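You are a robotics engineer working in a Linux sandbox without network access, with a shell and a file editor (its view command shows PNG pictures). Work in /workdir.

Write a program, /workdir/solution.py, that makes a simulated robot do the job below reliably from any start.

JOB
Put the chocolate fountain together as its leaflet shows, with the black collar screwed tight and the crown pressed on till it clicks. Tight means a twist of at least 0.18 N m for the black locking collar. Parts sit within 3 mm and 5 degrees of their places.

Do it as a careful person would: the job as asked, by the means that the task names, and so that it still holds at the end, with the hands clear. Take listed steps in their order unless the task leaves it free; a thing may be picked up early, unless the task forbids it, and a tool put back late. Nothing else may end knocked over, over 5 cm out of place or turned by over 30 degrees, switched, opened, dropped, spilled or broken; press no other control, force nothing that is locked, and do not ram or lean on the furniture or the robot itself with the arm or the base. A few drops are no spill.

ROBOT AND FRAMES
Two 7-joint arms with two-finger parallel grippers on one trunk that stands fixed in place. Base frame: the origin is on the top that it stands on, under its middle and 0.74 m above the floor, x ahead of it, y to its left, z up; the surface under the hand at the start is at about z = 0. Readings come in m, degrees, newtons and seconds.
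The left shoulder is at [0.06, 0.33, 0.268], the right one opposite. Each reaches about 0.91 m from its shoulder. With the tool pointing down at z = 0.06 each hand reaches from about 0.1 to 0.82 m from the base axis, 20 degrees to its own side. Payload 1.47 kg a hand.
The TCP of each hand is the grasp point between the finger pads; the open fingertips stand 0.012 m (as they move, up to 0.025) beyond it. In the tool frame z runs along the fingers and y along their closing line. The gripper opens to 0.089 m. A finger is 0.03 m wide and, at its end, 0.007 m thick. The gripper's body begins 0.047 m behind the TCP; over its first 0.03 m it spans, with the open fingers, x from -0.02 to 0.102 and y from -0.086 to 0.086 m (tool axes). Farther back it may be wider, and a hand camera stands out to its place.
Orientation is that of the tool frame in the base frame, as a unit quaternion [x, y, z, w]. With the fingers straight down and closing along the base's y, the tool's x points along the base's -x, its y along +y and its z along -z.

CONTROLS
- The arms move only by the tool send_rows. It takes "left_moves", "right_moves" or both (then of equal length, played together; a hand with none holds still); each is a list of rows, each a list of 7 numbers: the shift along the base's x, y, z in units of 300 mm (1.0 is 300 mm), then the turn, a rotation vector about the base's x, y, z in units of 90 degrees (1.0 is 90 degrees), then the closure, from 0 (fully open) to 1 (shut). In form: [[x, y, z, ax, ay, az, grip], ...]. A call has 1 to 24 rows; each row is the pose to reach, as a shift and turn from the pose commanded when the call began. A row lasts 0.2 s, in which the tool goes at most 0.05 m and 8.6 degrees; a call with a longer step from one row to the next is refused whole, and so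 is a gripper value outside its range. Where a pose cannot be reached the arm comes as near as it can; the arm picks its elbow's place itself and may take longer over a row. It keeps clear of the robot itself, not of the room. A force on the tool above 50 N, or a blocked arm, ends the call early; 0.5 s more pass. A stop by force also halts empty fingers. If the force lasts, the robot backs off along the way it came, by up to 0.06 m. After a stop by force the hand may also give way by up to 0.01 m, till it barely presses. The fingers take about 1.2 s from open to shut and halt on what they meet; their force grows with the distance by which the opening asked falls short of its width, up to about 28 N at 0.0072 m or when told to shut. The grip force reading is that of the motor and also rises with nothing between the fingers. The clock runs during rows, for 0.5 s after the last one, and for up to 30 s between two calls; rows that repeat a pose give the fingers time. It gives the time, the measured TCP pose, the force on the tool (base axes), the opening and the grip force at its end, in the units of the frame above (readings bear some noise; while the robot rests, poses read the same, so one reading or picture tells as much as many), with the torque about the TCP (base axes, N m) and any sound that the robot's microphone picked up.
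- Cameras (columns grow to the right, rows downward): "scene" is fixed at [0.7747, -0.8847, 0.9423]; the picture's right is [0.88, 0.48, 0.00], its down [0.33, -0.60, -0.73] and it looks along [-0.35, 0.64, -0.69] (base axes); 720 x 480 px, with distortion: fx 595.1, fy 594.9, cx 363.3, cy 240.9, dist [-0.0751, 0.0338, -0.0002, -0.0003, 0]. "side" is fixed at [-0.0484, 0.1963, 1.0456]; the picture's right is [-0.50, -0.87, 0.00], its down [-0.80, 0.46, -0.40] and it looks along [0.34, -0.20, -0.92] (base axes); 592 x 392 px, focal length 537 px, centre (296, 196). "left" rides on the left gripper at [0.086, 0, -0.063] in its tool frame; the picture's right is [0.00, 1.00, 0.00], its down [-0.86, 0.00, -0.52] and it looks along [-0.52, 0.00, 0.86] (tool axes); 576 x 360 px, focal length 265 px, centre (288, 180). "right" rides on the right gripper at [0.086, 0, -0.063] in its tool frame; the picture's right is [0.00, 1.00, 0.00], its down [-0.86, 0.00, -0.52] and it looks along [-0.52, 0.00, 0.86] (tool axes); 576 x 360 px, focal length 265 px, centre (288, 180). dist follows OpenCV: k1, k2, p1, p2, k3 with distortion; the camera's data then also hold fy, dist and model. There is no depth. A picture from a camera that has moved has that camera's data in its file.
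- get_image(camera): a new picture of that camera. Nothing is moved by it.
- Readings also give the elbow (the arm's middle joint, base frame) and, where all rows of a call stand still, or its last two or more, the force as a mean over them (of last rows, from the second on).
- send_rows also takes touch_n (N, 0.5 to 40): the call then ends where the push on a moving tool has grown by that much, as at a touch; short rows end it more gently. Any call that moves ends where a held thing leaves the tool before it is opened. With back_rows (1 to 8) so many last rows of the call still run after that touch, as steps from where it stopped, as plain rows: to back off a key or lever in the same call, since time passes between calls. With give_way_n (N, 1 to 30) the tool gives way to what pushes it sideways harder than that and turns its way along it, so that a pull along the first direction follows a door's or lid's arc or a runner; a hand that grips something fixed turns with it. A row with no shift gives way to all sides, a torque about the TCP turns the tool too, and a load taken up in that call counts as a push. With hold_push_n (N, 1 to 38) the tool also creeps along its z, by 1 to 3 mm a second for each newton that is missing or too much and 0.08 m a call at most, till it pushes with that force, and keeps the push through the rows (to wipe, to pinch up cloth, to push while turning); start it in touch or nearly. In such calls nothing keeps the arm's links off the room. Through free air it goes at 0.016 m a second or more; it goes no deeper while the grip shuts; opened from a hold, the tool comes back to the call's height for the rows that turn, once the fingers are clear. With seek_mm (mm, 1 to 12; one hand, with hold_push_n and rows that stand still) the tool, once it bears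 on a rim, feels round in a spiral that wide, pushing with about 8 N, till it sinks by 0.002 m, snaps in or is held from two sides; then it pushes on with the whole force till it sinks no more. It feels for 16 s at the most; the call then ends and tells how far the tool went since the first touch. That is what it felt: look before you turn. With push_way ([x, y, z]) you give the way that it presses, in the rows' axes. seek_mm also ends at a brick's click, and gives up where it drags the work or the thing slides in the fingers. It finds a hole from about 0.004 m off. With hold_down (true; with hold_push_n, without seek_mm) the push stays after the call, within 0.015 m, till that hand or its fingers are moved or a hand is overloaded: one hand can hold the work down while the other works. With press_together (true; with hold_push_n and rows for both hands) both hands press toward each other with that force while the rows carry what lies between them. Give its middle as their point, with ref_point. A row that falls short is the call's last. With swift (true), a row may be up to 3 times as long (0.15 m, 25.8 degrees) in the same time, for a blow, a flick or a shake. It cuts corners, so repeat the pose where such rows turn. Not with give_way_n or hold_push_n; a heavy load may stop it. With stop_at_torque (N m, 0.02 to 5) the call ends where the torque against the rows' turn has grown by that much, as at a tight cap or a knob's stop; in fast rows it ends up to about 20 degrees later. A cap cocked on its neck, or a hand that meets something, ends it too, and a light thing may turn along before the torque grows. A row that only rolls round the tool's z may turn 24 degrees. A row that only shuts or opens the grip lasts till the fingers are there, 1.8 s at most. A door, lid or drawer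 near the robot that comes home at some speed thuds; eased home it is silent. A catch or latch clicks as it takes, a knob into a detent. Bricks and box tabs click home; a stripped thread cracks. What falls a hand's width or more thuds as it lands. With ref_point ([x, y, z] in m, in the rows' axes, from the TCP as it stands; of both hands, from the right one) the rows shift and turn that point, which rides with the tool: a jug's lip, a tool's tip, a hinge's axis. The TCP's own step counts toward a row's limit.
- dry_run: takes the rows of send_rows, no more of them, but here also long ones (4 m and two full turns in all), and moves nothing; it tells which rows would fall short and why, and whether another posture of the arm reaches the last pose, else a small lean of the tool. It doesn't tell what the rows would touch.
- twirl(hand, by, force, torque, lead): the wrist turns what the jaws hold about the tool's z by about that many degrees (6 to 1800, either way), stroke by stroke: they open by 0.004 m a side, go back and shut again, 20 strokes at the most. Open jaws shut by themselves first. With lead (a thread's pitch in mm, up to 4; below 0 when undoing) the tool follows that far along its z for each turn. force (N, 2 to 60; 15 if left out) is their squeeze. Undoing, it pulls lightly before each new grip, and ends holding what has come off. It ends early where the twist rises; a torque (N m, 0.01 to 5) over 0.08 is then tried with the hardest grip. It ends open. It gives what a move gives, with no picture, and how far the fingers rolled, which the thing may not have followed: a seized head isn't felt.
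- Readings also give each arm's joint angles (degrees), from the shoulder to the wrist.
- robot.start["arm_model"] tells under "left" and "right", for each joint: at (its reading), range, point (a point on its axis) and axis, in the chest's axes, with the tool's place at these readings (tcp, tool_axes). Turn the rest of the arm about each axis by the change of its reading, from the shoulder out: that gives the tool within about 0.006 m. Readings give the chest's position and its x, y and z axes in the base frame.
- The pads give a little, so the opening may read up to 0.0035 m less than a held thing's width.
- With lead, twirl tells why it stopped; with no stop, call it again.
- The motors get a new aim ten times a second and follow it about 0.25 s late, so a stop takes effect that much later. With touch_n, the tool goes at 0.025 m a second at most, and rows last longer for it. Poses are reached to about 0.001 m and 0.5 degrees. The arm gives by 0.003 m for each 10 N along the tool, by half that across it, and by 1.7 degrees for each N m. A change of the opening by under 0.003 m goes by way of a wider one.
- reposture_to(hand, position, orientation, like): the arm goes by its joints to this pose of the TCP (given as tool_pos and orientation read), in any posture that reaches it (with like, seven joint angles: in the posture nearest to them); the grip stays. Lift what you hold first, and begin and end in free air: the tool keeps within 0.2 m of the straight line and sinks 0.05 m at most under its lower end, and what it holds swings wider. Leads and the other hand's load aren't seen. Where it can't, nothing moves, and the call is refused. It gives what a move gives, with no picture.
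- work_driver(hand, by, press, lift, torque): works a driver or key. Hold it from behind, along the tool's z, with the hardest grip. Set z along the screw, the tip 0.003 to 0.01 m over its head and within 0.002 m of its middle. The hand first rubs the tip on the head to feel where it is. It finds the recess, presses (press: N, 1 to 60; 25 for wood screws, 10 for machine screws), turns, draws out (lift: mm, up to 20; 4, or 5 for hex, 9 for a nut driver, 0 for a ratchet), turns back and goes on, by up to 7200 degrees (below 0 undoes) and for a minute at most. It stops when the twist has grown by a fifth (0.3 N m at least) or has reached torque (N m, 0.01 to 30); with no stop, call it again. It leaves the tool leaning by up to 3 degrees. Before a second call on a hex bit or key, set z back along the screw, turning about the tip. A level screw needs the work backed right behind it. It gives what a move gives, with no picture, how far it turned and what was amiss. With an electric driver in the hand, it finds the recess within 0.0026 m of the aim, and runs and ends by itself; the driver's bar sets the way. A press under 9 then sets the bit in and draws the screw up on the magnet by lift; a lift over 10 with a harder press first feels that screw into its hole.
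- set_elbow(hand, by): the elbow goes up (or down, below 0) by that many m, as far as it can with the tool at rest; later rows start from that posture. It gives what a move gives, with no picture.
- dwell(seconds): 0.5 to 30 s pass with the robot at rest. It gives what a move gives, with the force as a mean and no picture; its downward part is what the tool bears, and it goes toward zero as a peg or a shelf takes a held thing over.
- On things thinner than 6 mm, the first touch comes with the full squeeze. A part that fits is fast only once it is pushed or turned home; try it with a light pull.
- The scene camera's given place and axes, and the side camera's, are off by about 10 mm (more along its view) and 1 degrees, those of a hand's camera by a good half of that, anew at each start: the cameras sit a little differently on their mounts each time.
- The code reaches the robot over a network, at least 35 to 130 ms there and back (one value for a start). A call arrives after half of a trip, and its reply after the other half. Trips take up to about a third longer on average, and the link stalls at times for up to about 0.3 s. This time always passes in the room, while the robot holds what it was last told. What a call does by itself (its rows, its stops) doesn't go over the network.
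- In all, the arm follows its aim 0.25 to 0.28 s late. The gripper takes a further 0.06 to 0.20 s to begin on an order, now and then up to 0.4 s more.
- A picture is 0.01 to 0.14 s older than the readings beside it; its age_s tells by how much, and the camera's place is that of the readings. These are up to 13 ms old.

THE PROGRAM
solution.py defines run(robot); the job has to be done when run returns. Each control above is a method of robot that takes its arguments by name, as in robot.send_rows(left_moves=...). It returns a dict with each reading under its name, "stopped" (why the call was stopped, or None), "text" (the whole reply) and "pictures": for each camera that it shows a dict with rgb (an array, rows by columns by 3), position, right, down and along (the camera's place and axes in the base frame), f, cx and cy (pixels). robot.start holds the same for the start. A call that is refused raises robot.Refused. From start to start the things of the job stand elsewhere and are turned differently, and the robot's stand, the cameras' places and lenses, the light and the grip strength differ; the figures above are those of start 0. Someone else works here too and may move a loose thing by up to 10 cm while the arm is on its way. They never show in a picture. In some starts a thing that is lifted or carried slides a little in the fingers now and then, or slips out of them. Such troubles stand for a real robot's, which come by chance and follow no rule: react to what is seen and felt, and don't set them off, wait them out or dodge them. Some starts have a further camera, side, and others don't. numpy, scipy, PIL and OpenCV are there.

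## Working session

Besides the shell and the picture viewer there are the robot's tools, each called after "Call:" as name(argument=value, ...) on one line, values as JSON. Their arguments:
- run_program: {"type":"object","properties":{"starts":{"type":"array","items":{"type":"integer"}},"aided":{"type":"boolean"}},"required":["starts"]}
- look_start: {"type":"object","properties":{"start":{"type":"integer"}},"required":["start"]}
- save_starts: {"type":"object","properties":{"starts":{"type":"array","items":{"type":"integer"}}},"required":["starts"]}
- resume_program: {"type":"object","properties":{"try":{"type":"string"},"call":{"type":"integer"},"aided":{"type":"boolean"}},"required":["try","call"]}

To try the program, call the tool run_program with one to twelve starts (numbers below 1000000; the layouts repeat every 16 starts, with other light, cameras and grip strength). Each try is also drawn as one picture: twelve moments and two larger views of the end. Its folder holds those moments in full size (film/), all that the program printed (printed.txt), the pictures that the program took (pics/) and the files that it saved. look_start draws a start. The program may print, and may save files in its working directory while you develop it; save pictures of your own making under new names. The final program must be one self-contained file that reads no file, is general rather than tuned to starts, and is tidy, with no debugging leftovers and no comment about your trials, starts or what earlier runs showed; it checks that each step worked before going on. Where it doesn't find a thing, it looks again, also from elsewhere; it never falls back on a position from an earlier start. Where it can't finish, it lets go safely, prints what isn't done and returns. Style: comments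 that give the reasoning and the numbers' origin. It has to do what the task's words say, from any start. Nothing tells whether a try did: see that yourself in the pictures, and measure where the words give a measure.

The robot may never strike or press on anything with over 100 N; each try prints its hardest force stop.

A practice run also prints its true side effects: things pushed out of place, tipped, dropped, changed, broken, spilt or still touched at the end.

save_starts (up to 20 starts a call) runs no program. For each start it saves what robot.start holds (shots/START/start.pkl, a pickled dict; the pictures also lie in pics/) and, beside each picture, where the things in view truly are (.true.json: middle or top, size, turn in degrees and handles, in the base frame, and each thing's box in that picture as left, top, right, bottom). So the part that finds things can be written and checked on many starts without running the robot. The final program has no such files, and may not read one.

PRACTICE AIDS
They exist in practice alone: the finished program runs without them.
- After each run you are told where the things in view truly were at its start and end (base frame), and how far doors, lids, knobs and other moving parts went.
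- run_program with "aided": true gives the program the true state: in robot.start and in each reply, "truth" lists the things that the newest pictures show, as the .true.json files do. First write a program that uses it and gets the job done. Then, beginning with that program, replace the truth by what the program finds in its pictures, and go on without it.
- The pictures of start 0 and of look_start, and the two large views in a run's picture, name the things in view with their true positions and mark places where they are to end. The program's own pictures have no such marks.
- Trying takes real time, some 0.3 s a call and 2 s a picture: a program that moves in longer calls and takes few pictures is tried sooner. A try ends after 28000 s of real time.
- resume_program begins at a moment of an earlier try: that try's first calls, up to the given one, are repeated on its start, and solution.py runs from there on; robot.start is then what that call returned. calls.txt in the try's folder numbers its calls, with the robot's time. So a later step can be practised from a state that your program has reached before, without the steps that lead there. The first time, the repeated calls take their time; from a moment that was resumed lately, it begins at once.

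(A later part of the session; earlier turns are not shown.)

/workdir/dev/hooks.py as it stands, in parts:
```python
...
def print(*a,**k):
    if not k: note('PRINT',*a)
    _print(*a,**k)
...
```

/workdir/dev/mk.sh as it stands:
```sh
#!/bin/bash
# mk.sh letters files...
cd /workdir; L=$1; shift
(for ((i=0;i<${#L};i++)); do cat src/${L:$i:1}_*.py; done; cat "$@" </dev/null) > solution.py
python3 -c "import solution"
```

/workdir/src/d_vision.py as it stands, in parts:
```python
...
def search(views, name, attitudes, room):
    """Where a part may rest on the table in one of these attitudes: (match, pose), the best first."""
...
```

```bash
cd /workdir; dev/mk.sh abcdefgh; grep -c "DROP" runs/041*/log.txt | awk -F: '{s+=$2} END {print s" drops"}'; grep -h "Error" runs/041*/log.txt | sort | uniq -c; for s in 117 119 120 122 123 125 126; do echo "== $s"; n=$(grep -n "DROP" runs/041_start$s/log.txt | tail -1 | cut -d: -f1); sed -n "$((n-3)),$((n+9))p" runs/041_start$s/log.txt | cut -c1-170 | grep -v -E "TROUBLE|recover|slipped"; grep TRUE runs/041_start$s/log.txt | grep -o -E "'(tower|small tier|medium tier|crown)': \(array\([^)]*\), [0-9.]*" | tr '\n' ' '; echo; done
```

```text
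63 drops
      6     if len(SHOTS)>LIMITS[0] or CTX['trouble']>LIMITS[1]: raise RuntimeError('dev limit')
      6 RuntimeError: dev limit
== 117
 501 1126    chose left cost 119 lean 115 width 47.0 open 63.0 q [  51.   31.   25.  117.   25.   31. -136.] goal [477.8 178.   35.5] cpu 22
 532 1165    confirm tower #39 True m 0.47 views 4 at [  90.1 -205.4   20.7] tilt 93.6 ERR [ 0.1  0.6 -1.3] dt -0
 538 1172    gripped gap 46.0 F [-0.2 -0.2  0. ] grip 27.5
 539 1175    DROP tower [  90.7 -204.6   54.8] tilt 94
 545 1184    find tower
 558 1236      inspect tower
 575 1263        confirm tower #42 True m 0.55 views 3 at [  87.7 -252.5   20.7] tilt 94.0 ERR [ 0.7 -1.5 -0.3] dt -0
 575 1263    PRINT FOUND tower at [  87.7 -252.5   20.7] tilt 94.0 ERR [ 0.7 -1.5 -0.3] dt -0
 580 1425    PRINT While fitting the tower: neither arm can take the tower from where it lies.
'tower': (array([  87., -251.,   21.]), 94 'medium tier': (array([ 445., -326.,   24.]), 0 'small tier': (array([ 217., -331.,   23.]), 0 'crown': (array([217., 326.,  21.]), 0 
== 119
 731 1627    chose left cost 172 lean 50 width 40.4 open 56.4 q [  53.   62.   23.   60.   14.   79. -116.] goal [384.7   1.8 198. ] cpu 3
 743 1651    confirm small tier #54 True m 0.67 views 4 at [ 199.8 -279.5   19.3] tilt 11.1 ERR [-0.2  1.5 -1.7] dt 0
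 749 1662    gripped gap 41.0 F [-0.4  0.1  1.1] grip 26.9
 757 1684    DROP small tier [382.5   1.1 288.2] tilt 0
 762 1695    find small tier
 827 1842      inspect small tier
 846 1872        confirm small tier #63 False m 0.17 views 3 at [ 94.7 407.9  39.4] tilt 91.0 ERR [-286.3  409.9 -199.6] dt 43
 849 1881        confirm small tier #64 True m 0.45 views 4 at [ 85.  416.3  38.1] tilt 89.7 ERR [-296.   418.3 -200.9] dt 42
 849 1881    PRINT FOUND small tier at [ 85.  416.3  38.1] tilt 89.7 ERR [-296.   418.3 -200.9] dt 42
'tower': (array([385.,   1., 168.]), 0 'medium tier': (array([385.,   1., 177.]), 0 'small tier': (array([381.,  -2., 239.]), 48 'crown': (array([224., 333.,  21.]), 0 
== 120
 662 1498    chose left cost 167 lean 75 width 41.6 open 57.6 q [ 69.  20.  21. 132. -67.  26. -36.] goal [384.7  51.8  93. ] cpu 7
 677 1520    confirm tower #53 True m 0.62 views 4 at [  71.  -162.9   20.2] tilt 93.8 ERR [ 0.   0.1 -1.8] dt -0
 683 1528    gripped gap 41.4 F [-0.4 -0.1  0.3] grip 27.7
 696 1565    DROP tower [237.3 184.8 326.9] tilt 105
 697 1568    . 330 send_rows left {} p [225.9 180.2 333.3] F [-0.4  0.4  1. ] T [-4.  1. -1.] gap 53.0 {'heard': 'thud'}  
 701 1574      . 332 send_rows left {} p [225.9 180.3 333.4] F [ 0.4 -0.3 -0.9] T [4. 1. 3.] gap 57.3 {'heard': 'thud'}  
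 701 1574    find tower
 706 1583      MOVED crown [0.2, 0.293, 0.018] -> [0.153, 0.309, 0.024] tilt 79
 711 1604      inspect tower
 722 1625        confirm tower #56 False m 0.20 views 2 at [381.9  49.6 183.7] tilt 3.8 ERR [-399.1 -350.4  901.7] dt -90
'tower': (array([ 781.,  400., -718.]), 94 'medium tier': (array([ 445., -276.,   24.]), 0 'small tier': (array([ 218., -307.,   23.]), 0 'crown': (array([155., 308.,  22.]), 73 
== 122
 444  945    chose right cost 106 lean 75 width 41.6 open 57.6 q [ -48.   36.   44.  135.   12.   85. -152.] goal [384.5   1.9  93. ] cpu 8
 459  967    confirm tower #33 True m 0.62 views 4 at [ 233.  -216.4   84. ] tilt 0.0 ERR [ 0.   0.6 -0. ] dt 0
 465  978    gripped gap 41.6 F [0.  0.3 0.4] grip 25.6
 470  991    DROP tower [420.1   2.8 351.8] tilt 35
 471  994    . 196 send_rows right {} p [429.3  -6.9 351.1] F [-0.2  0.3 -0.2] T [1. 0. 0.] gap 53.7 {'heard': 'thud'}  
 476 1000    find tower
 536 1166      inspect tower
 564 1205        confirm tower #42 False m 0.22 views 3 at [ 462.1 -304.4   95.3] tilt 1.4 ERR [  77.1 -348.4  -33.7] dt -79
 568 1215        confirm tower #43 False m 0.15 views 3 at [ 462.1 -304.4   95.3] tilt 1.4 ERR [  77.1 -348.4  -33.7] dt -79
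 568 1215      inspect tower
'tower': (array([385.,  44., 129.]), 80 'medium tier': (array([ 445., -326.,   24.]), 0 'small tier': (array([ 214., -361.,   22.]), 7 'crown': (array([234., 352.,  21.]), 0 
== 123
 725 1692    chose right cost 124 lean 30 width 53.8 open 69.8 q [77. 45. -4. 82. 15. 63. 52.] goal [384.9 -47.  233. ] cpu 7
 743 1709    confirm crown #54 True m 0.65 views 4 at [195.9 253.   17.2] tilt 17.0 ERR [-0.1  0.   0.2] dt 1
 750 1722    gripped gap 52.5 F [ 0.  -0.1  0.1] grip 26.6
 760 1745    DROP crown [386.6 -47.9 285.3] tilt 0
 765 1753    find crown
 778 1800      inspect crown
 790 1816        confirm crown #57 False m 0.03 views 2 at [191.1 -93.1  25.2] tilt 81.0 ERR [-196.9  -46.1 -223.8] dt 60
 802 1833        confirm crown #58 False m 0.04 views 2 at [191.1 -93.1  25.2] tilt 81.0 ERR [-196.9  -46.1 -223.8] dt 60
 802 1833      inspect crown
 813 1853        confirm crown #59 False m 0.04 views 2 at [ 177.3 -107.2   22.3] tilt 74.3 ERR [-210.7  -60.2 -226.7] dt 53
'tower': (array([384., -48., 168.]), 0 'medium tier': (array([385., -48., 177.]), 0 'small tier': (array([384., -48., 212.]), 0 'crown': (array([388., -47., 249.]), 21 
== 125
 515 1096    . 224 reposture_to left {} p [ 77.5 -79.8 113.4] F [ 0.1 -0.2 -0.3] T [-1. -2. -1.] gap 40.1   [-47.   0.  47.  -0.   0.   0.  -0.]
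 518 1105    confirm tower #36 True m 0.52 views 4 at [  65.5 -182.8   20.2] tilt 93.8 ERR [-0.5  0.2 -1.8] dt -0
 525 1112    gripped gap 41.7 F [1.  0.7 2.7] grip 21.7
 530 1121    DROP tower [207.4  19.   87.9] tilt 72
 533 1127      . 235 send_rows left {} p [215.7  25.2  98.4] F [ 0.8 -0.6  0. ] T [3. 1. 1.] gap 0.0 {'heard': 'thud, thud'}  
 536 1129    find tower
 597 1312      inspect tower
 625 1351        confirm tower #45 False m 0.18 views 3 at [ 437.8 -329.2   79. ] tilt 1.1 ERR [ 648.8 -504.2  797. ] dt -93
 628 1359        confirm tower #46 False m 0.21 views 3 at [ 437.8 -329.2   79. ] tilt 1.1 ERR [ 648.8 -504.2  797. ] dt -93
 628 1360      inspect tower
'tower': (array([-211.,  175., -718.]), 94 'medium tier': (array([ 445., -326.,   24.]), 0 'small tier': (array([ 234., -319.,   23.]), 0 'crown': (array([239., 369.,  21.]), 0 
== 126
 530 1173    chose right cost 115 lean 55 width 50.6 open 66.6 q [ -26.   21.   32.  139.   58.   54. -148.] goal [333.6  51.6 122.5] cpu 3
 541 1195    confirm large tier #38 True m 0.66 views 4 at [ 400.2 -122.8   24.5] tilt 0.0 ERR [ 0.2  0.2 -0.5] dt 0
 548 1208    gripped gap 50.5 F [ 0.5 -1.1  0.3] grip 27.4
 556 1230    DROP large tier [335.7  51.9 289.5] tilt 0
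 557 1233    . 243 send_rows right {} p [339.5  44.1 319.8] F [-0.4 -0.3  0.9] T [ 1. -2.  0.] gap 62.9 {'heard': 'thud'}  
 561 1239    find large tier
 579 1287      inspect large tier
 591 1311        confirm large tier #41 True m 0.68 views 3 at [334.3  53.  139.2] tilt 1.5 ERR [0.3 1.  1.2] dt 2
 591 1311    PRINT FOUND large tier at [334.3  53.  139.2] tilt 1.5 ERR [0.3 1.  1.2] dt 2
 591 1311  mount medium tier
'tower': (array([334.,  52., 168.]), 0 'medium tier': (array([324., -16., 144.]), 89 'small tier': (array([ 185., -287.,   23.]), 0 'crown': (array([151., 254.,  18.]), 21 
```

```bash
cd /workdir; python3 - <<'E'
import glob,re,collections
C=collections.Counter();n=0
for d in sorted(sum([glob.glob('runs/%s_start*'%r) for r in('015','020','022','023','026','028','030','034','039','040')],[])):
    try: L=open(d+'/log.txt').read().split('\n')
    except OSError: continue
    if any('DROP' in l for l in L): continue
    n+=1;name=None;t0=0;stage=''
    for l in L:
        w=l.split()
        if len(w)<3: continue
        if w[2]=='mount': name=' '.join(w[3:])
        if w[2]=='gripped': t0=float(w[0]);stage='carry'
        if w[2]=='carried': stage='over'
        if 'left the tool' in l and w[2]=='.':
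            p=re.search(r' p \[([^\]]*)\]',l).group(1);print(d[5:],name,stage,w[4],'touch' if 'touch_n' in l else '','tool',p);C[stage]+=1
print(n,C)
E
```

```text
020_start3 large tier carry send_rows  tool  455.2 -168.3  244.8
020_start6 medium tier carry send_rows  tool  447.5 -278.1   90.3
020_start8 medium tier carry reposture_to  tool  448.9 -278.4   90. 
022_start1 tower carry reposture_to  tool 459.  170.2 273.1
022_start1 small tier carry send_rows  tool 247.6 -72.1 213.9
022_start14 basin over reposture_to  tool 386.2 383.8  81.2
022_start14 basin over send_rows  tool 386.5 383.7  81.3
022_start5 tower carry reposture_to  tool 318.6 203.1 102.2
023_start16 medium tier carry reposture_to  tool  417.5 -160.4  101.3
023_start16 medium tier carry send_rows  tool  417.5 -160.5  101.3
023_start24 basin carry reposture_to  tool 493.1 311.1  80.9
023_start27 small tier carry reposture_to  tool 233.2 -55.  204.6
023_start27 small tier over send_rows touch tool 386.9 -47.3 281.4
023_start27 small tier over send_rows  tool 386.9 -45.8 279.7
026_start51 crown carry reposture_to  tool 321.2 126.8  87. 
028_start63 medium tier carry reposture_to  tool  447.3 -374.3   90.9
028_start63 small tier carry reposture_to  tool  287.9 -287.1  145.2
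028_start69 basin carry send_rows  tool 492.2 260.8 165.8
028_start69 crown carry send_rows  tool 323.8 128.8 130.6
030_start71 medium tier carry reposture_to  tool  447.1 -326.2   91.3
030_start71 medium tier carry reposture_to  tool  446.5 -325.3   92.7
030_start72 basin carry send_rows  tool 459.6  97.9 196.5
030_start72 basin carry send_rows  tool 471.3 272.4 150.6
030_start75 basin carry reposture_to  tool 491.5 215.4  79.3
030_start77 tower carry send_rows  tool   71.  -178.1   68.8
030_start79 basin carry send_rows  tool 487.9 206.1 193.4
030_start80 large tier carry send_rows  tool  454.1 -172.   235.1
034_start80 medium tier carry reposture_to  tool  446.3 -327.8   91.6
039_start75 ring carry send_rows  tool 294.1  51.4  90.5
040_start105 ring over send_rows touch tool 387.    5.2 143.6
040_start112 ring carry reposture_to  tool 294.2  99.3  79.2
040_start112 basin carry send_rows  tool 450.3 115.6 187.3
040_start112 small tier carry reposture_to  tool  345.1 -145.    96. 
040_start114 collar carry send_rows  tool 327.9 133.8 100.9
96 Counter({'carry': 29, 'over': 5})
```

```bash
cd /workdir && cp solution.py /tmp/sol_before.py && dev/mk.sh abcdefgh && cmp solution.py /tmp/sol_before.py; wc -l solution.py src/*; python3 dev/lint.py | grep -v ^word; ls runs | tail -5; df -h /workdir | tail -1
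```

```text
  1995 solution.py
   110 src/a_head.py
   157 src/b_arm.py
   127 src/c_shape.py
   426 src/d_vision.py
    98 src/e_room.py
   319 src/f_moves.py
   257 src/g_scout.py
   501 src/h_job.py
  3990 total
unused def run 1987
undefined set()
041_start122
041_start123
041_start124
041_start125
041_start126
/dev/vda        252G  6.7G   75G   9% /
```

Call:
run_program(starts=[127,128,129,130,131,132,133,134,135,136,137,138])

```text
start 127: the program ran to its end; ended at 1173 s after 636 calls; force stops 0; side effects: none; picture: runs/042_start127/film.png
truly, at the start (base frame, m): red sealing ring middle [0.27, 0.077, 0.019], turned -90.0 degrees; steel chocolate basin middle [0.43, 0.152, 0.026], turned -90.0 degrees; cream auger middle [0.275, -0.158, 0.073], turned -90.0 degrees; stepped steel tower middle [0.221, -0.245, 0.084], turned -20.0 degrees; large steel tier middle [0.45, -0.223, 0.025], turned -90.0 degrees; medium steel tier middle [0.445, -0.376, 0.024], turned -90.0 degrees; small steel tier middle [0.238, -0.375, 0.023], turned -175.0 degrees; black locking collar middle [0.155, -0.133, 0.008], turned -34.0 degrees; brown crown cup middle [0.172, 0.056, 0.012], turned -83.0 degrees; chocolate fountain base middle [0.38, -0.048, 0.069], turned -90.0 degrees; teal fountain board middle [0.375, -0.048, 0.011], turned -90.0 degrees; chocolate fountain leaflet middle [0.644, -0.048, 0.133], turned -90.0 degrees
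truly, at the end (base frame, m): red sealing ring middle [0.386, -0.048, 0.087], turned -90.0 degrees; steel chocolate basin middle [0.386, -0.048, 0.106], turned -125.0 degrees; cream auger middle [0.386, -0.048, 0.173], turned -78.0 degrees; stepped steel tower middle [0.387, -0.049, 0.168], turned -76.0 degrees; large steel tier middle [0.387, -0.049, 0.138], turned -53.0 degrees; medium steel tier middle [0.387, -0.049, 0.177], turned -58.0 degrees; small steel tier middle [0.387, -0.049, 0.212], turned 145.0 degrees; black locking collar middle [0.386, -0.048, 0.1], turned -29.0 degrees; brown crown cup middle [0.386, -0.049, 0.241], turned -120.0 degrees
While fitting the ring: the right arm finds no free way.
While fitting the basin: the part slipped out of the fingers.
While fitting the large tier: the part slipped out of the fingers.
While fitting the crown: the crown has not clicked.
While fitting the crown: the crown has not clicked.
While fitting the crown: the crown has not clicked.
While fitting the crown: the crown has not clicked.
While fitting the crown: the crown has not clicked.
While fitting the crown: the crown has not clicked.
While fitting the crown: the crown has not clicked.
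While fitting the crown: the crown has not clicked.
While fitting the crown: the crown has not clicked.
While fitting the crown: the crown has not clicked.
Not done, as the crown could not be fitted: crown.

start 128: the program ran to its end; ended at 629 s after 287 calls; force stops 0; side effects: none; picture: runs/042_start128/film.png
truly, at the start (base frame, m): red sealing ring middle [0.27, 0.127, 0.019], turned -90.0 degrees; steel chocolate basin middle [0.43, 0.202, 0.026], turned -90.0 degrees; cream auger middle [0.275, -0.108, 0.073], turned -90.0 degrees; stepped steel tower middle [0.075, -0.118, 0.021], turned 91.0 degrees; large steel tier middle [0.45, -0.173, 0.025], turned -90.0 degrees; medium steel tier middle [0.445, -0.326, 0.024], turned -90.0 degrees; small steel tier middle [0.3, -0.313, 0.023], turned -90.0 degrees; black locking collar middle [0.195, 0.092, 0.012], turned 161.0 degrees; brown crown cup middle [0.231, 0.368, 0.021], turned -109.0 degrees; chocolate fountain base middle [0.38, 0.002, 0.069], turned -90.0 degrees; teal fountain board middle [0.375, 0.002, 0.011], turned -90.0 degrees; chocolate fountain leaflet middle [0.644, 0.002, 0.133], turned -90.0 degrees
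truly, at the end (base frame, m): red sealing ring middle [0.384, 0.002, 0.087], turned -122.0 degrees; steel chocolate basin middle [0.385, 0.003, 0.106], turned -108.0 degrees; cream auger middle [0.385, 0.003, 0.173], turned -90.0 degrees; stepped steel tower middle [0.384, 0.003, 0.168], turned -26.0 degrees; large steel tier middle [0.384, 0.003, 0.138], turned -75.0 degrees; medium steel tier middle [0.385, 0.003, 0.177], turned -75.0 degrees; small steel tier middle [0.384, 0.003, 0.212], turned -60.0 degrees; black locking collar middle [0.385, 0.002, 0.1], turned 89.0 degrees; brown crown cup middle [0.384, 0.003, 0.243], turned -48.0 degrees
The fountain is put together: the collar is tight and the crown has clicked.

start 129: the program ran to its end; ended at 1556 s after 796 calls; force stops 0; side effects: none; picture: runs/042_start129/film.png
truly, at the start (base frame, m): red sealing ring middle [0.22, 0.177, 0.019], turned -90.0 degrees; steel chocolate basin middle [0.38, 0.252, 0.026], turned -90.0 degrees; cream auger middle [0.225, -0.058, 0.073], turned -90.0 degrees; stepped steel tower middle [0.026, -0.071, 0.021], turned -94.0 degrees; large steel tier middle [0.4, -0.123, 0.025], turned -90.0 degrees; medium steel tier middle [0.395, -0.276, 0.024], turned -90.0 degrees; small steel tier middle [0.15, -0.178, 0.021], turned 94.0 degrees; black locking collar middle [0.041, 0.209, 0.008], turned 65.0 degrees; brown crown cup middle [0.187, 0.067, 0.021], turned 78.0 degrees; chocolate fountain base middle [0.33, 0.052, 0.069], turned -90.0 degrees; teal fountain board middle [0.325, 0.052, 0.011], turned -90.0 degrees; chocolate fountain leaflet middle [0.594, 0.052, 0.133], turned -90.0 degrees
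truly, at the end (base frame, m): red sealing ring middle [0.334, 0.049, 0.087], turned -126.0 degrees; steel chocolate basin middle [0.335, 0.049, 0.106], turned -110.0 degrees; cream auger middle [0.362, 0.045, 0.11], turned 169.0 degrees; stepped steel tower middle [0.026, -0.071, 0.021], turned -94.0 degrees; large steel tier middle [0.4, -0.123, 0.025], turned -90.0 degrees; medium steel tier middle [0.395, -0.276, 0.024], turned -90.0 degrees; small steel tier middle [0.15, -0.178, 0.021], turned 94.0 degrees; black locking collar middle [0.334, 0.05, 0.1], turned 1.0 degrees; brown crown cup middle [0.187, 0.067, 0.021], turned 78.0 degrees
While fitting the auger: the auger does not go down.
While fitting the auger: the auger is nowhere to be seen.
While fitting the auger: the auger is nowhere to be seen.
While fitting the auger: the auger is nowhere to be seen.
While fitting the auger: the auger is nowhere to be seen.
While fitting the auger: the auger is nowhere to be seen.
While fitting the auger: the auger is nowhere to be seen.
While fitting the auger: the auger is nowhere to be seen.
While fitting the auger: the auger is nowhere to be seen.
While fitting the auger: the auger is nowhere to be seen.
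Not done, as the auger could not be fitted: auger, tower, large tier, medium tier, small tier, crown.

start 130: the program ran to its end; ended at 705 s after 319 calls; force stops 0; side effects: none; picture: runs/042_start130/film.png
truly, at the start (base frame, m): red sealing ring middle [0.22, 0.127, 0.019], turned -90.0 degrees; steel chocolate basin middle [0.38, 0.202, 0.026], turned -90.0 degrees; cream auger middle [0.225, -0.108, 0.073], turned -90.0 degrees; stepped steel tower middle [0.123, 0.012, 0.075], turned 82.0 degrees; large steel tier middle [0.4, -0.173, 0.025], turned -90.0 degrees; medium steel tier middle [0.154, -0.197, 0.023], turned 173.0 degrees; small steel tier middle [0.182, -0.356, 0.023], turned 70.0 degrees; black locking collar middle [0.163, 0.369, 0.017], turned -173.0 degrees; brown crown cup middle [0.045, 0.174, 0.012], turned 41.0 degrees; chocolate fountain base middle [0.33, 0.002, 0.069], turned -90.0 degrees; chocolate fountain leaflet middle [0.594, 0.002, 0.133], turned -90.0 degrees; teal fountain board middle [0.325, 0.002, 0.011], turned -90.0 degrees
truly, at the end (base frame, m): red sealing ring middle [0.335, 0.001, 0.087], turned -121.0 degrees; steel chocolate basin middle [0.336, 0.002, 0.106], turned -90.0 degrees; cream auger middle [0.334, 0.002, 0.173], turned -108.0 degrees; stepped steel tower middle [0.334, 0.001, 0.168], turned 52.0 degrees; large steel tier middle [0.334, 0.002, 0.138], turned -60.0 degrees; medium steel tier middle [0.334, 0.001, 0.177], turned -172.0 degrees; small steel tier middle [0.334, 0.002, 0.212], turned 56.0 degrees; black locking collar middle [0.335, 0.002, 0.1], turned 100.0 degrees; brown crown cup middle [0.334, 0.001, 0.243], turned -10.0 degrees
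While fitting the auger: the auger is not where it was.
The fountain is put together: the collar is tight and the crown has clicked.

start 131: the program ran to its end; ended at 702 s after 307 calls; force stops 0; side effects: none; picture: runs/042_start131/film.png
truly, at the start (base frame, m): red sealing ring middle [0.27, 0.127, 0.019], turned -90.0 degrees; steel chocolate basin middle [0.43, 0.202, 0.026], turned -90.0 degrees; cream auger middle [0.275, -0.108, 0.073], turned -90.0 degrees; stepped steel tower middle [0.212, -0.014, 0.084], turned 2.0 degrees; large steel tier middle [0.45, -0.173, 0.025], turned -90.0 degrees; medium steel tier middle [0.445, -0.326, 0.024], turned -90.0 degrees; small steel tier middle [0.195, -0.189, 0.021], turned -91.0 degrees; black locking collar middle [0.125, 0.075, 0.008], turned -129.0 degrees; brown crown cup middle [0.203, 0.355, 0.019], turned 119.0 degrees; chocolate fountain base middle [0.38, 0.002, 0.069], turned -90.0 degrees; teal fountain board middle [0.375, 0.002, 0.011], turned -90.0 degrees; chocolate fountain leaflet middle [0.644, 0.002, 0.133], turned -90.0 degrees
truly, at the end (base frame, m): red sealing ring middle [0.385, 0.002, 0.087], turned -110.0 degrees; steel chocolate basin middle [0.385, 0.003, 0.106], turned -107.0 degrees; cream auger middle [0.386, 0.002, 0.173], turned -60.0 degrees; stepped steel tower middle [0.386, 0.003, 0.168], turned 62.0 degrees; large steel tier middle [0.386, 0.003, 0.138], turned -76.0 degrees; medium steel tier middle [0.386, 0.003, 0.177], turned -76.0 degrees; small steel tier middle [0.385, 0.003, 0.212], turned -76.0 degrees; black locking collar middle [0.385, 0.002, 0.1], turned -126.0 degrees; brown crown cup middle [0.386, 0.003, 0.243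], turned -135.0 degrees
The fountain is put together: the collar is tight and the crown has clicked.

start 132: the program ran to its end; ended at 664 s after 293 calls; force stops 0; side effects: none; picture: runs/042_start132/film.png
truly, at the start (base frame, m): red sealing ring middle [0.27, 0.127, 0.019], turned -90.0 degrees; steel chocolate basin middle [0.43, 0.202, 0.026], turned -90.0 degrees; cream auger middle [0.275, -0.108, 0.073], turned -90.0 degrees; stepped steel tower middle [0.074, -0.204, 0.021], turned 97.0 degrees; large steel tier middle [0.45, -0.173, 0.025], turned -90.0 degrees; medium steel tier middle [0.445, -0.326, 0.024], turned -90.0 degrees; small steel tier middle [0.227, -0.359, 0.023], turned -12.0 degrees; black locking collar middle [0.168, -0.025, 0.008], turned 27.0 degrees; brown crown cup middle [0.126, 0.157, 0.012], turned 73.0 degrees; chocolate fountain base middle [0.38, 0.002, 0.069], turned -90.0 degrees; teal fountain board middle [0.375, 0.002, 0.011], turned -90.0 degrees; chocolate fountain leaflet middle [0.644, 0.002, 0.133], turned -90.0 degrees
truly, at the end (base frame, m): red sealing ring middle [0.385, 0.002, 0.087], turned -105.0 degrees; steel chocolate basin middle [0.386, 0.002, 0.106], turned -106.0 degrees; cream auger middle [0.386, 0.002, 0.173], turned -89.0 degrees; stepped steel tower middle [0.385, 0.003, 0.168], turned -29.0 degrees; large steel tier middle [0.385, 0.003, 0.138], turned -77.0 degrees; medium steel tier middle [0.385, 0.002, 0.177], turned -79.0 degrees; small steel tier middle [0.385, 0.002, 0.212], turned -117.0 degrees; black locking collar middle [0.385, 0.002, 0.1], turned 30.0 degrees; brown crown cup middle [0.385, 0.003, 0.243], turned 37.0 degrees
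The fountain is put together: the collar is tight and the crown has clicked.

start 133: the program ran to its end; ended at 719 s after 317 calls; force stops 0; side effects: none; picture: runs/042_start133/film.png
truly, at the start (base frame, m): red sealing ring middle [0.27, 0.127, 0.019], turned -90.0 degrees; steel chocolate basin middle [0.43, 0.202, 0.026], turned -90.0 degrees; cream auger middle [0.275, -0.108, 0.073], turned -90.0 degrees; stepped steel tower middle [0.09, -0.206, 0.022], turned -90.0 degrees; large steel tier middle [0.45, -0.173, 0.025], turned -90.0 degrees; medium steel tier middle [0.445, -0.326, 0.024], turned -90.0 degrees; small steel tier middle [0.217, -0.331, 0.023], turned -30.0 degrees; black locking collar middle [0.156, 0.125, 0.008], turned -138.0 degrees; brown crown cup middle [0.217, 0.326, 0.021], turned 29.0 degrees; chocolate fountain base middle [0.38, 0.002, 0.069], turned -90.0 degrees; teal fountain board middle [0.375, 0.002, 0.011], turned -90.0 degrees; chocolate fountain leaflet middle [0.644, 0.002, 0.133], turned -90.0 degrees
truly, at the end (base frame, m): red sealing ring middle [0.386, 0.003, 0.087], turned -123.0 degrees; steel chocolate basin middle [0.385, 0.003, 0.106], turned -94.0 degrees; cream auger middle [0.385, 0.003, 0.173], turned -51.0 degrees; stepped steel tower middle [0.384, 0.002, 0.168], turned 150.0 degrees; large steel tier middle [0.383, 0.002, 0.138], turned -75.0 degrees; medium steel tier middle [0.384, 0.002, 0.177], turned -76.0 degrees; small steel tier middle [0.384, 0.002, 0.212], turned -105.0 degrees; black locking collar middle [0.385, 0.002, 0.1], turned 163.0 degrees; brown crown cup middle [0.384, 0.002, 0.243], turned 75.0 degrees
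The fountain is put together: the collar is tight and the crown has clicked.

start 134: the program ran to its end; ended at 683 s after 310 calls; force stops 0; side effects: none; picture: runs/042_start134/film.png
truly, at the start (base frame, m): red sealing ring middle [0.27, 0.177, 0.019], turned -90.0 degrees; steel chocolate basin middle [0.43, 0.252, 0.026], turned -90.0 degrees; cream auger middle [0.275, -0.058, 0.073], turned -90.0 degrees; stepped steel tower middle [0.106, -0.118, 0.022], turned -105.0 degrees; large steel tier middle [0.45, -0.123, 0.025], turned -90.0 degrees; medium steel tier middle [0.445, -0.276, 0.024], turned -90.0 degrees; small steel tier middle [0.197, -0.18, 0.021], turned -164.0 degrees; black locking collar middle [0.169, 0.104, 0.008], turned -47.0 degrees; brown crown cup middle [0.229, 0.401, 0.021], turned -145.0 degrees; chocolate fountain base middle [0.38, 0.052, 0.069], turned -90.0 degrees; teal fountain board middle [0.375, 0.052, 0.011], turned -90.0 degrees; chocolate fountain leaflet middle [0.644, 0.052, 0.133], turned -90.0 degrees
truly, at the end (base frame, m): red sealing ring middle [0.385, 0.051, 0.087], turned -106.0 degrees; steel chocolate basin middle [0.385, 0.052, 0.106], turned -107.0 degrees; cream auger middle [0.385, 0.051, 0.173], turned -90.0 degrees; stepped steel tower middle [0.385, 0.053, 0.168], turned 3.0 degrees; large steel tier middle [0.385, 0.052, 0.138], turned -93.0 degrees; medium steel tier middle [0.385, 0.052, 0.177], turned -90.0 degrees; small steel tier middle [0.385, 0.053, 0.212], turned -177.0 degrees; black locking collar middle [0.385, 0.052, 0.1], turned -135.0 degrees; brown crown cup middle [0.385, 0.053, 0.243], turned -85.0 degrees
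While fitting the large tier: the large tier is not where it was.
The fountain is put together: the collar is tight and the crown has clicked.

start 135: the program ran to its end; ended at 757 s after 335 calls; force stops 0; side effects: none; picture: runs/042_start135/film.png
truly, at the start (base frame, m): red sealing ring middle [0.27, 0.127, 0.019], turned -90.0 degrees; steel chocolate basin middle [0.43, 0.202, 0.026], turned -90.0 degrees; cream auger middle [0.275, -0.108, 0.073], turned -90.0 degrees; stepped steel tower middle [0.064, -0.172, 0.021], turned 97.0 degrees; large steel tier middle [0.45, -0.173, 0.025], turned -90.0 degrees; medium steel tier middle [0.445, -0.326, 0.024], turned -90.0 degrees; small steel tier middle [0.2, -0.281, 0.021], turned -26.0 degrees; black locking collar middle [0.179, 0.179, 0.008], turned -8.0 degrees; brown crown cup middle [0.224, 0.333, 0.021], turned -114.0 degrees; chocolate fountain base middle [0.38, 0.002, 0.069], turned -90.0 degrees; teal fountain board middle [0.375, 0.002, 0.011], turned -90.0 degrees; chocolate fountain leaflet middle [0.645, 0.016, 0.133], turned -90.0 degrees
truly, at the end (base frame, m): red sealing ring middle [0.385, 0.002, 0.087], turned -120.0 degrees; steel chocolate basin middle [0.386, 0.003, 0.106], turned -79.0 degrees; cream auger middle [0.386, 0.002, 0.173], turned -78.0 degrees; stepped steel tower middle [0.385, 0.001, 0.168], turned -32.0 degrees; large steel tier middle [0.384, 0.002, 0.138], turned -78.0 degrees; medium steel tier middle [0.385, 0.001, 0.177], turned -60.0 degrees; small steel tier middle [0.385, 0.001, 0.212], turned -24.0 degrees; black locking collar middle [0.385, 0.002, 0.1], turned -5.0 degrees; brown crown cup middle [0.385, 0.001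, 0.243], turned -60.0 degrees
While fitting the basin: the basin is not where it was.
While fitting the medium tier: the part slipped out of the fingers.
The fountain is put together: the collar is tight and the crown has clicked.

start 136: the program ran to its end; ended at 611 s after 285 calls; force stops 0; side effects: none; picture: runs/042_start136/film.png
truly, at the start (base frame, m): red sealing ring middle [0.27, 0.177, 0.019], turned -90.0 degrees; steel chocolate basin middle [0.43, 0.252, 0.026], turned -90.0 degrees; cream auger middle [0.275, -0.058, 0.073], turned -90.0 degrees; stepped steel tower middle [0.071, -0.163, 0.022], turned -94.0 degrees; large steel tier middle [0.45, -0.123, 0.025], turned -90.0 degrees; medium steel tier middle [0.445, -0.276, 0.024], turned -90.0 degrees; small steel tier middle [0.218, -0.307, 0.023], turned 55.0 degrees; black locking collar middle [0.2, 0.393, 0.013], turned -168.0 degrees; brown crown cup middle [0.2, 0.293, 0.018], turned -90.0 degrees; chocolate fountain base middle [0.38, 0.052, 0.069], turned -90.0 degrees; teal fountain board middle [0.375, 0.052, 0.011], turned -90.0 degrees; chocolate fountain leaflet middle [0.644, 0.052, 0.133], turned -90.0 degrees
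truly, at the end (base frame, m): red sealing ring middle [0.384, 0.052, 0.087], turned -106.0 degrees; steel chocolate basin middle [0.385, 0.053, 0.106], turned -90.0 degrees; cream auger middle [0.386, 0.052, 0.173], turned -121.0 degrees; stepped steel tower middle [0.386, 0.052, 0.168], turned 92.0 degrees; large steel tier middle [0.386, 0.052, 0.138], turned -105.0 degrees; medium steel tier middle [0.386, 0.051, 0.177], turned -87.0 degrees; small steel tier middle [0.386, 0.052, 0.212], turned -34.0 degrees; black locking collar middle [0.385, 0.052, 0.1], turned -105.0 degrees; brown crown cup middle [0.386, 0.052, 0.243], turned -92.0 degrees
The fountain is put together: the collar is tight and the crown has clicked.

start 137: the program ran to its end; ended at 935 s after 335 calls; force stops 0; side effects: none; picture: runs/042_start137/film.png
truly, at the start (base frame, m): red sealing ring middle [0.27, 0.127, 0.019], turned -90.0 degrees; steel chocolate basin middle [0.43, 0.202, 0.026], turned -90.0 degrees; cream auger middle [0.275, -0.108, 0.073], turned -90.0 degrees; stepped steel tower middle [0.109, -0.118, 0.022], turned -102.0 degrees; large steel tier middle [0.45, -0.173, 0.025], turned -90.0 degrees; medium steel tier middle [0.445, -0.326, 0.024], turned -90.0 degrees; small steel tier middle [0.189, -0.071, 0.02], turned -69.0 degrees; black locking collar middle [0.184, 0.144, 0.008], turned -130.0 degrees; brown crown cup middle [0.213, 0.299, 0.021], turned 124.0 degrees; chocolate fountain base middle [0.38, 0.002, 0.069], turned -90.0 degrees; teal fountain board middle [0.375, 0.002, 0.011], turned -90.0 degrees; chocolate fountain leaflet middle [0.644, 0.002, 0.133], turned -90.0 degrees
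truly, at the end (base frame, m): red sealing ring middle [0.354, -0.111, 0.087], turned -157.0 degrees; steel chocolate basin middle [0.353, -0.111, 0.106], turned -83.0 degrees; cream auger middle [0.263, -0.11, 0.074], turned -75.0 degrees; stepped steel tower middle [0.109, -0.118, 0.021], turned -102.0 degrees; large steel tier middle [0.46, -0.185, 0.025], turned -86.0 degrees; medium steel tier middle [0.444, -0.327, 0.024], turned -90.0 degrees; small steel tier middle [0.187, -0.071, 0.02], turned -70.0 degrees; black locking collar middle [0.354, -0.111, 0.1], turned -164.0 degrees; brown crown cup middle [0.212, 0.298, 0.021], turned 124.0 degrees
While fitting the basin: the basin does not stay put in the fingers.
While fitting the auger: neither arm can take the auger from where it lies.
While fitting the auger: neither arm can take the auger from where it lies.
While fitting the auger: neither arm can take the auger from where it lies.
While fitting the auger: neither arm can take the auger from where it lies.
While fitting the auger: neither arm can take the auger from where it lies.
While fitting the auger: the fingers met something at the auger.
While fitting the auger: the auger lies otherwise than it seemed.
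While fitting the auger: neither arm can take the auger from where it lies.
While fitting the auger: neither arm can take the auger from where it lies.
While fitting the auger: neither arm can take the auger from where it lies.
Not done, as the auger could not be fitted: auger, tower, large tier, medium tier, small tier, crown.

start 138: the program ran to its end; ended at 695 s after 324 calls; force stops 0; side effects: none; picture: runs/042_start138/film.png
truly, at the start (base frame, m): red sealing ring middle [0.27, 0.127, 0.019], turned -90.0 degrees; steel chocolate basin middle [0.43, 0.202, 0.026], turned -90.0 degrees; cream auger middle [0.275, -0.108, 0.073], turned -90.0 degrees; stepped steel tower middle [0.233, -0.217, 0.084], turned -115.0 degrees; large steel tier middle [0.45, -0.173, 0.025], turned -90.0 degrees; medium steel tier middle [0.445, -0.326, 0.024], turned -90.0 degrees; small steel tier middle [0.215, -0.36, 0.023], turned -134.0 degrees; black locking collar middle [0.143, 0.046, 0.008], turned 5.0 degrees; brown crown cup middle [0.234, 0.352, 0.021], turned -148.0 degrees; chocolate fountain base middle [0.38, 0.002, 0.069], turned -90.0 degrees; teal fountain board middle [0.375, 0.002, 0.011], turned -90.0 degrees; chocolate fountain leaflet middle [0.644, 0.002, 0.133], turned -90.0 degrees
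truly, at the end (base frame, m): red sealing ring middle [0.386, 0.002, 0.087], turned -121.0 degrees; steel chocolate basin middle [0.385, 0.003, 0.106], turned -91.0 degrees; cream auger middle [0.385, 0.002, 0.173], turned -120.0 degrees; stepped steel tower middle [0.385, 0.003, 0.168], turned -146.0 degrees; large steel tier middle [0.385, 0.004, 0.138], turned -60.0 degrees; medium steel tier middle [0.385, 0.003, 0.177], turned -74.0 degrees; small steel tier middle [0.385, 0.003, 0.212], turned 104.0 degrees; black locking collar middle [0.385, 0.002, 0.1], turned -12.0 degrees; brown crown cup middle [0.385, 0.003, 0.243], turned -104.0 degrees
The fountain is put together: the collar is tight and the crown has clicked.
```

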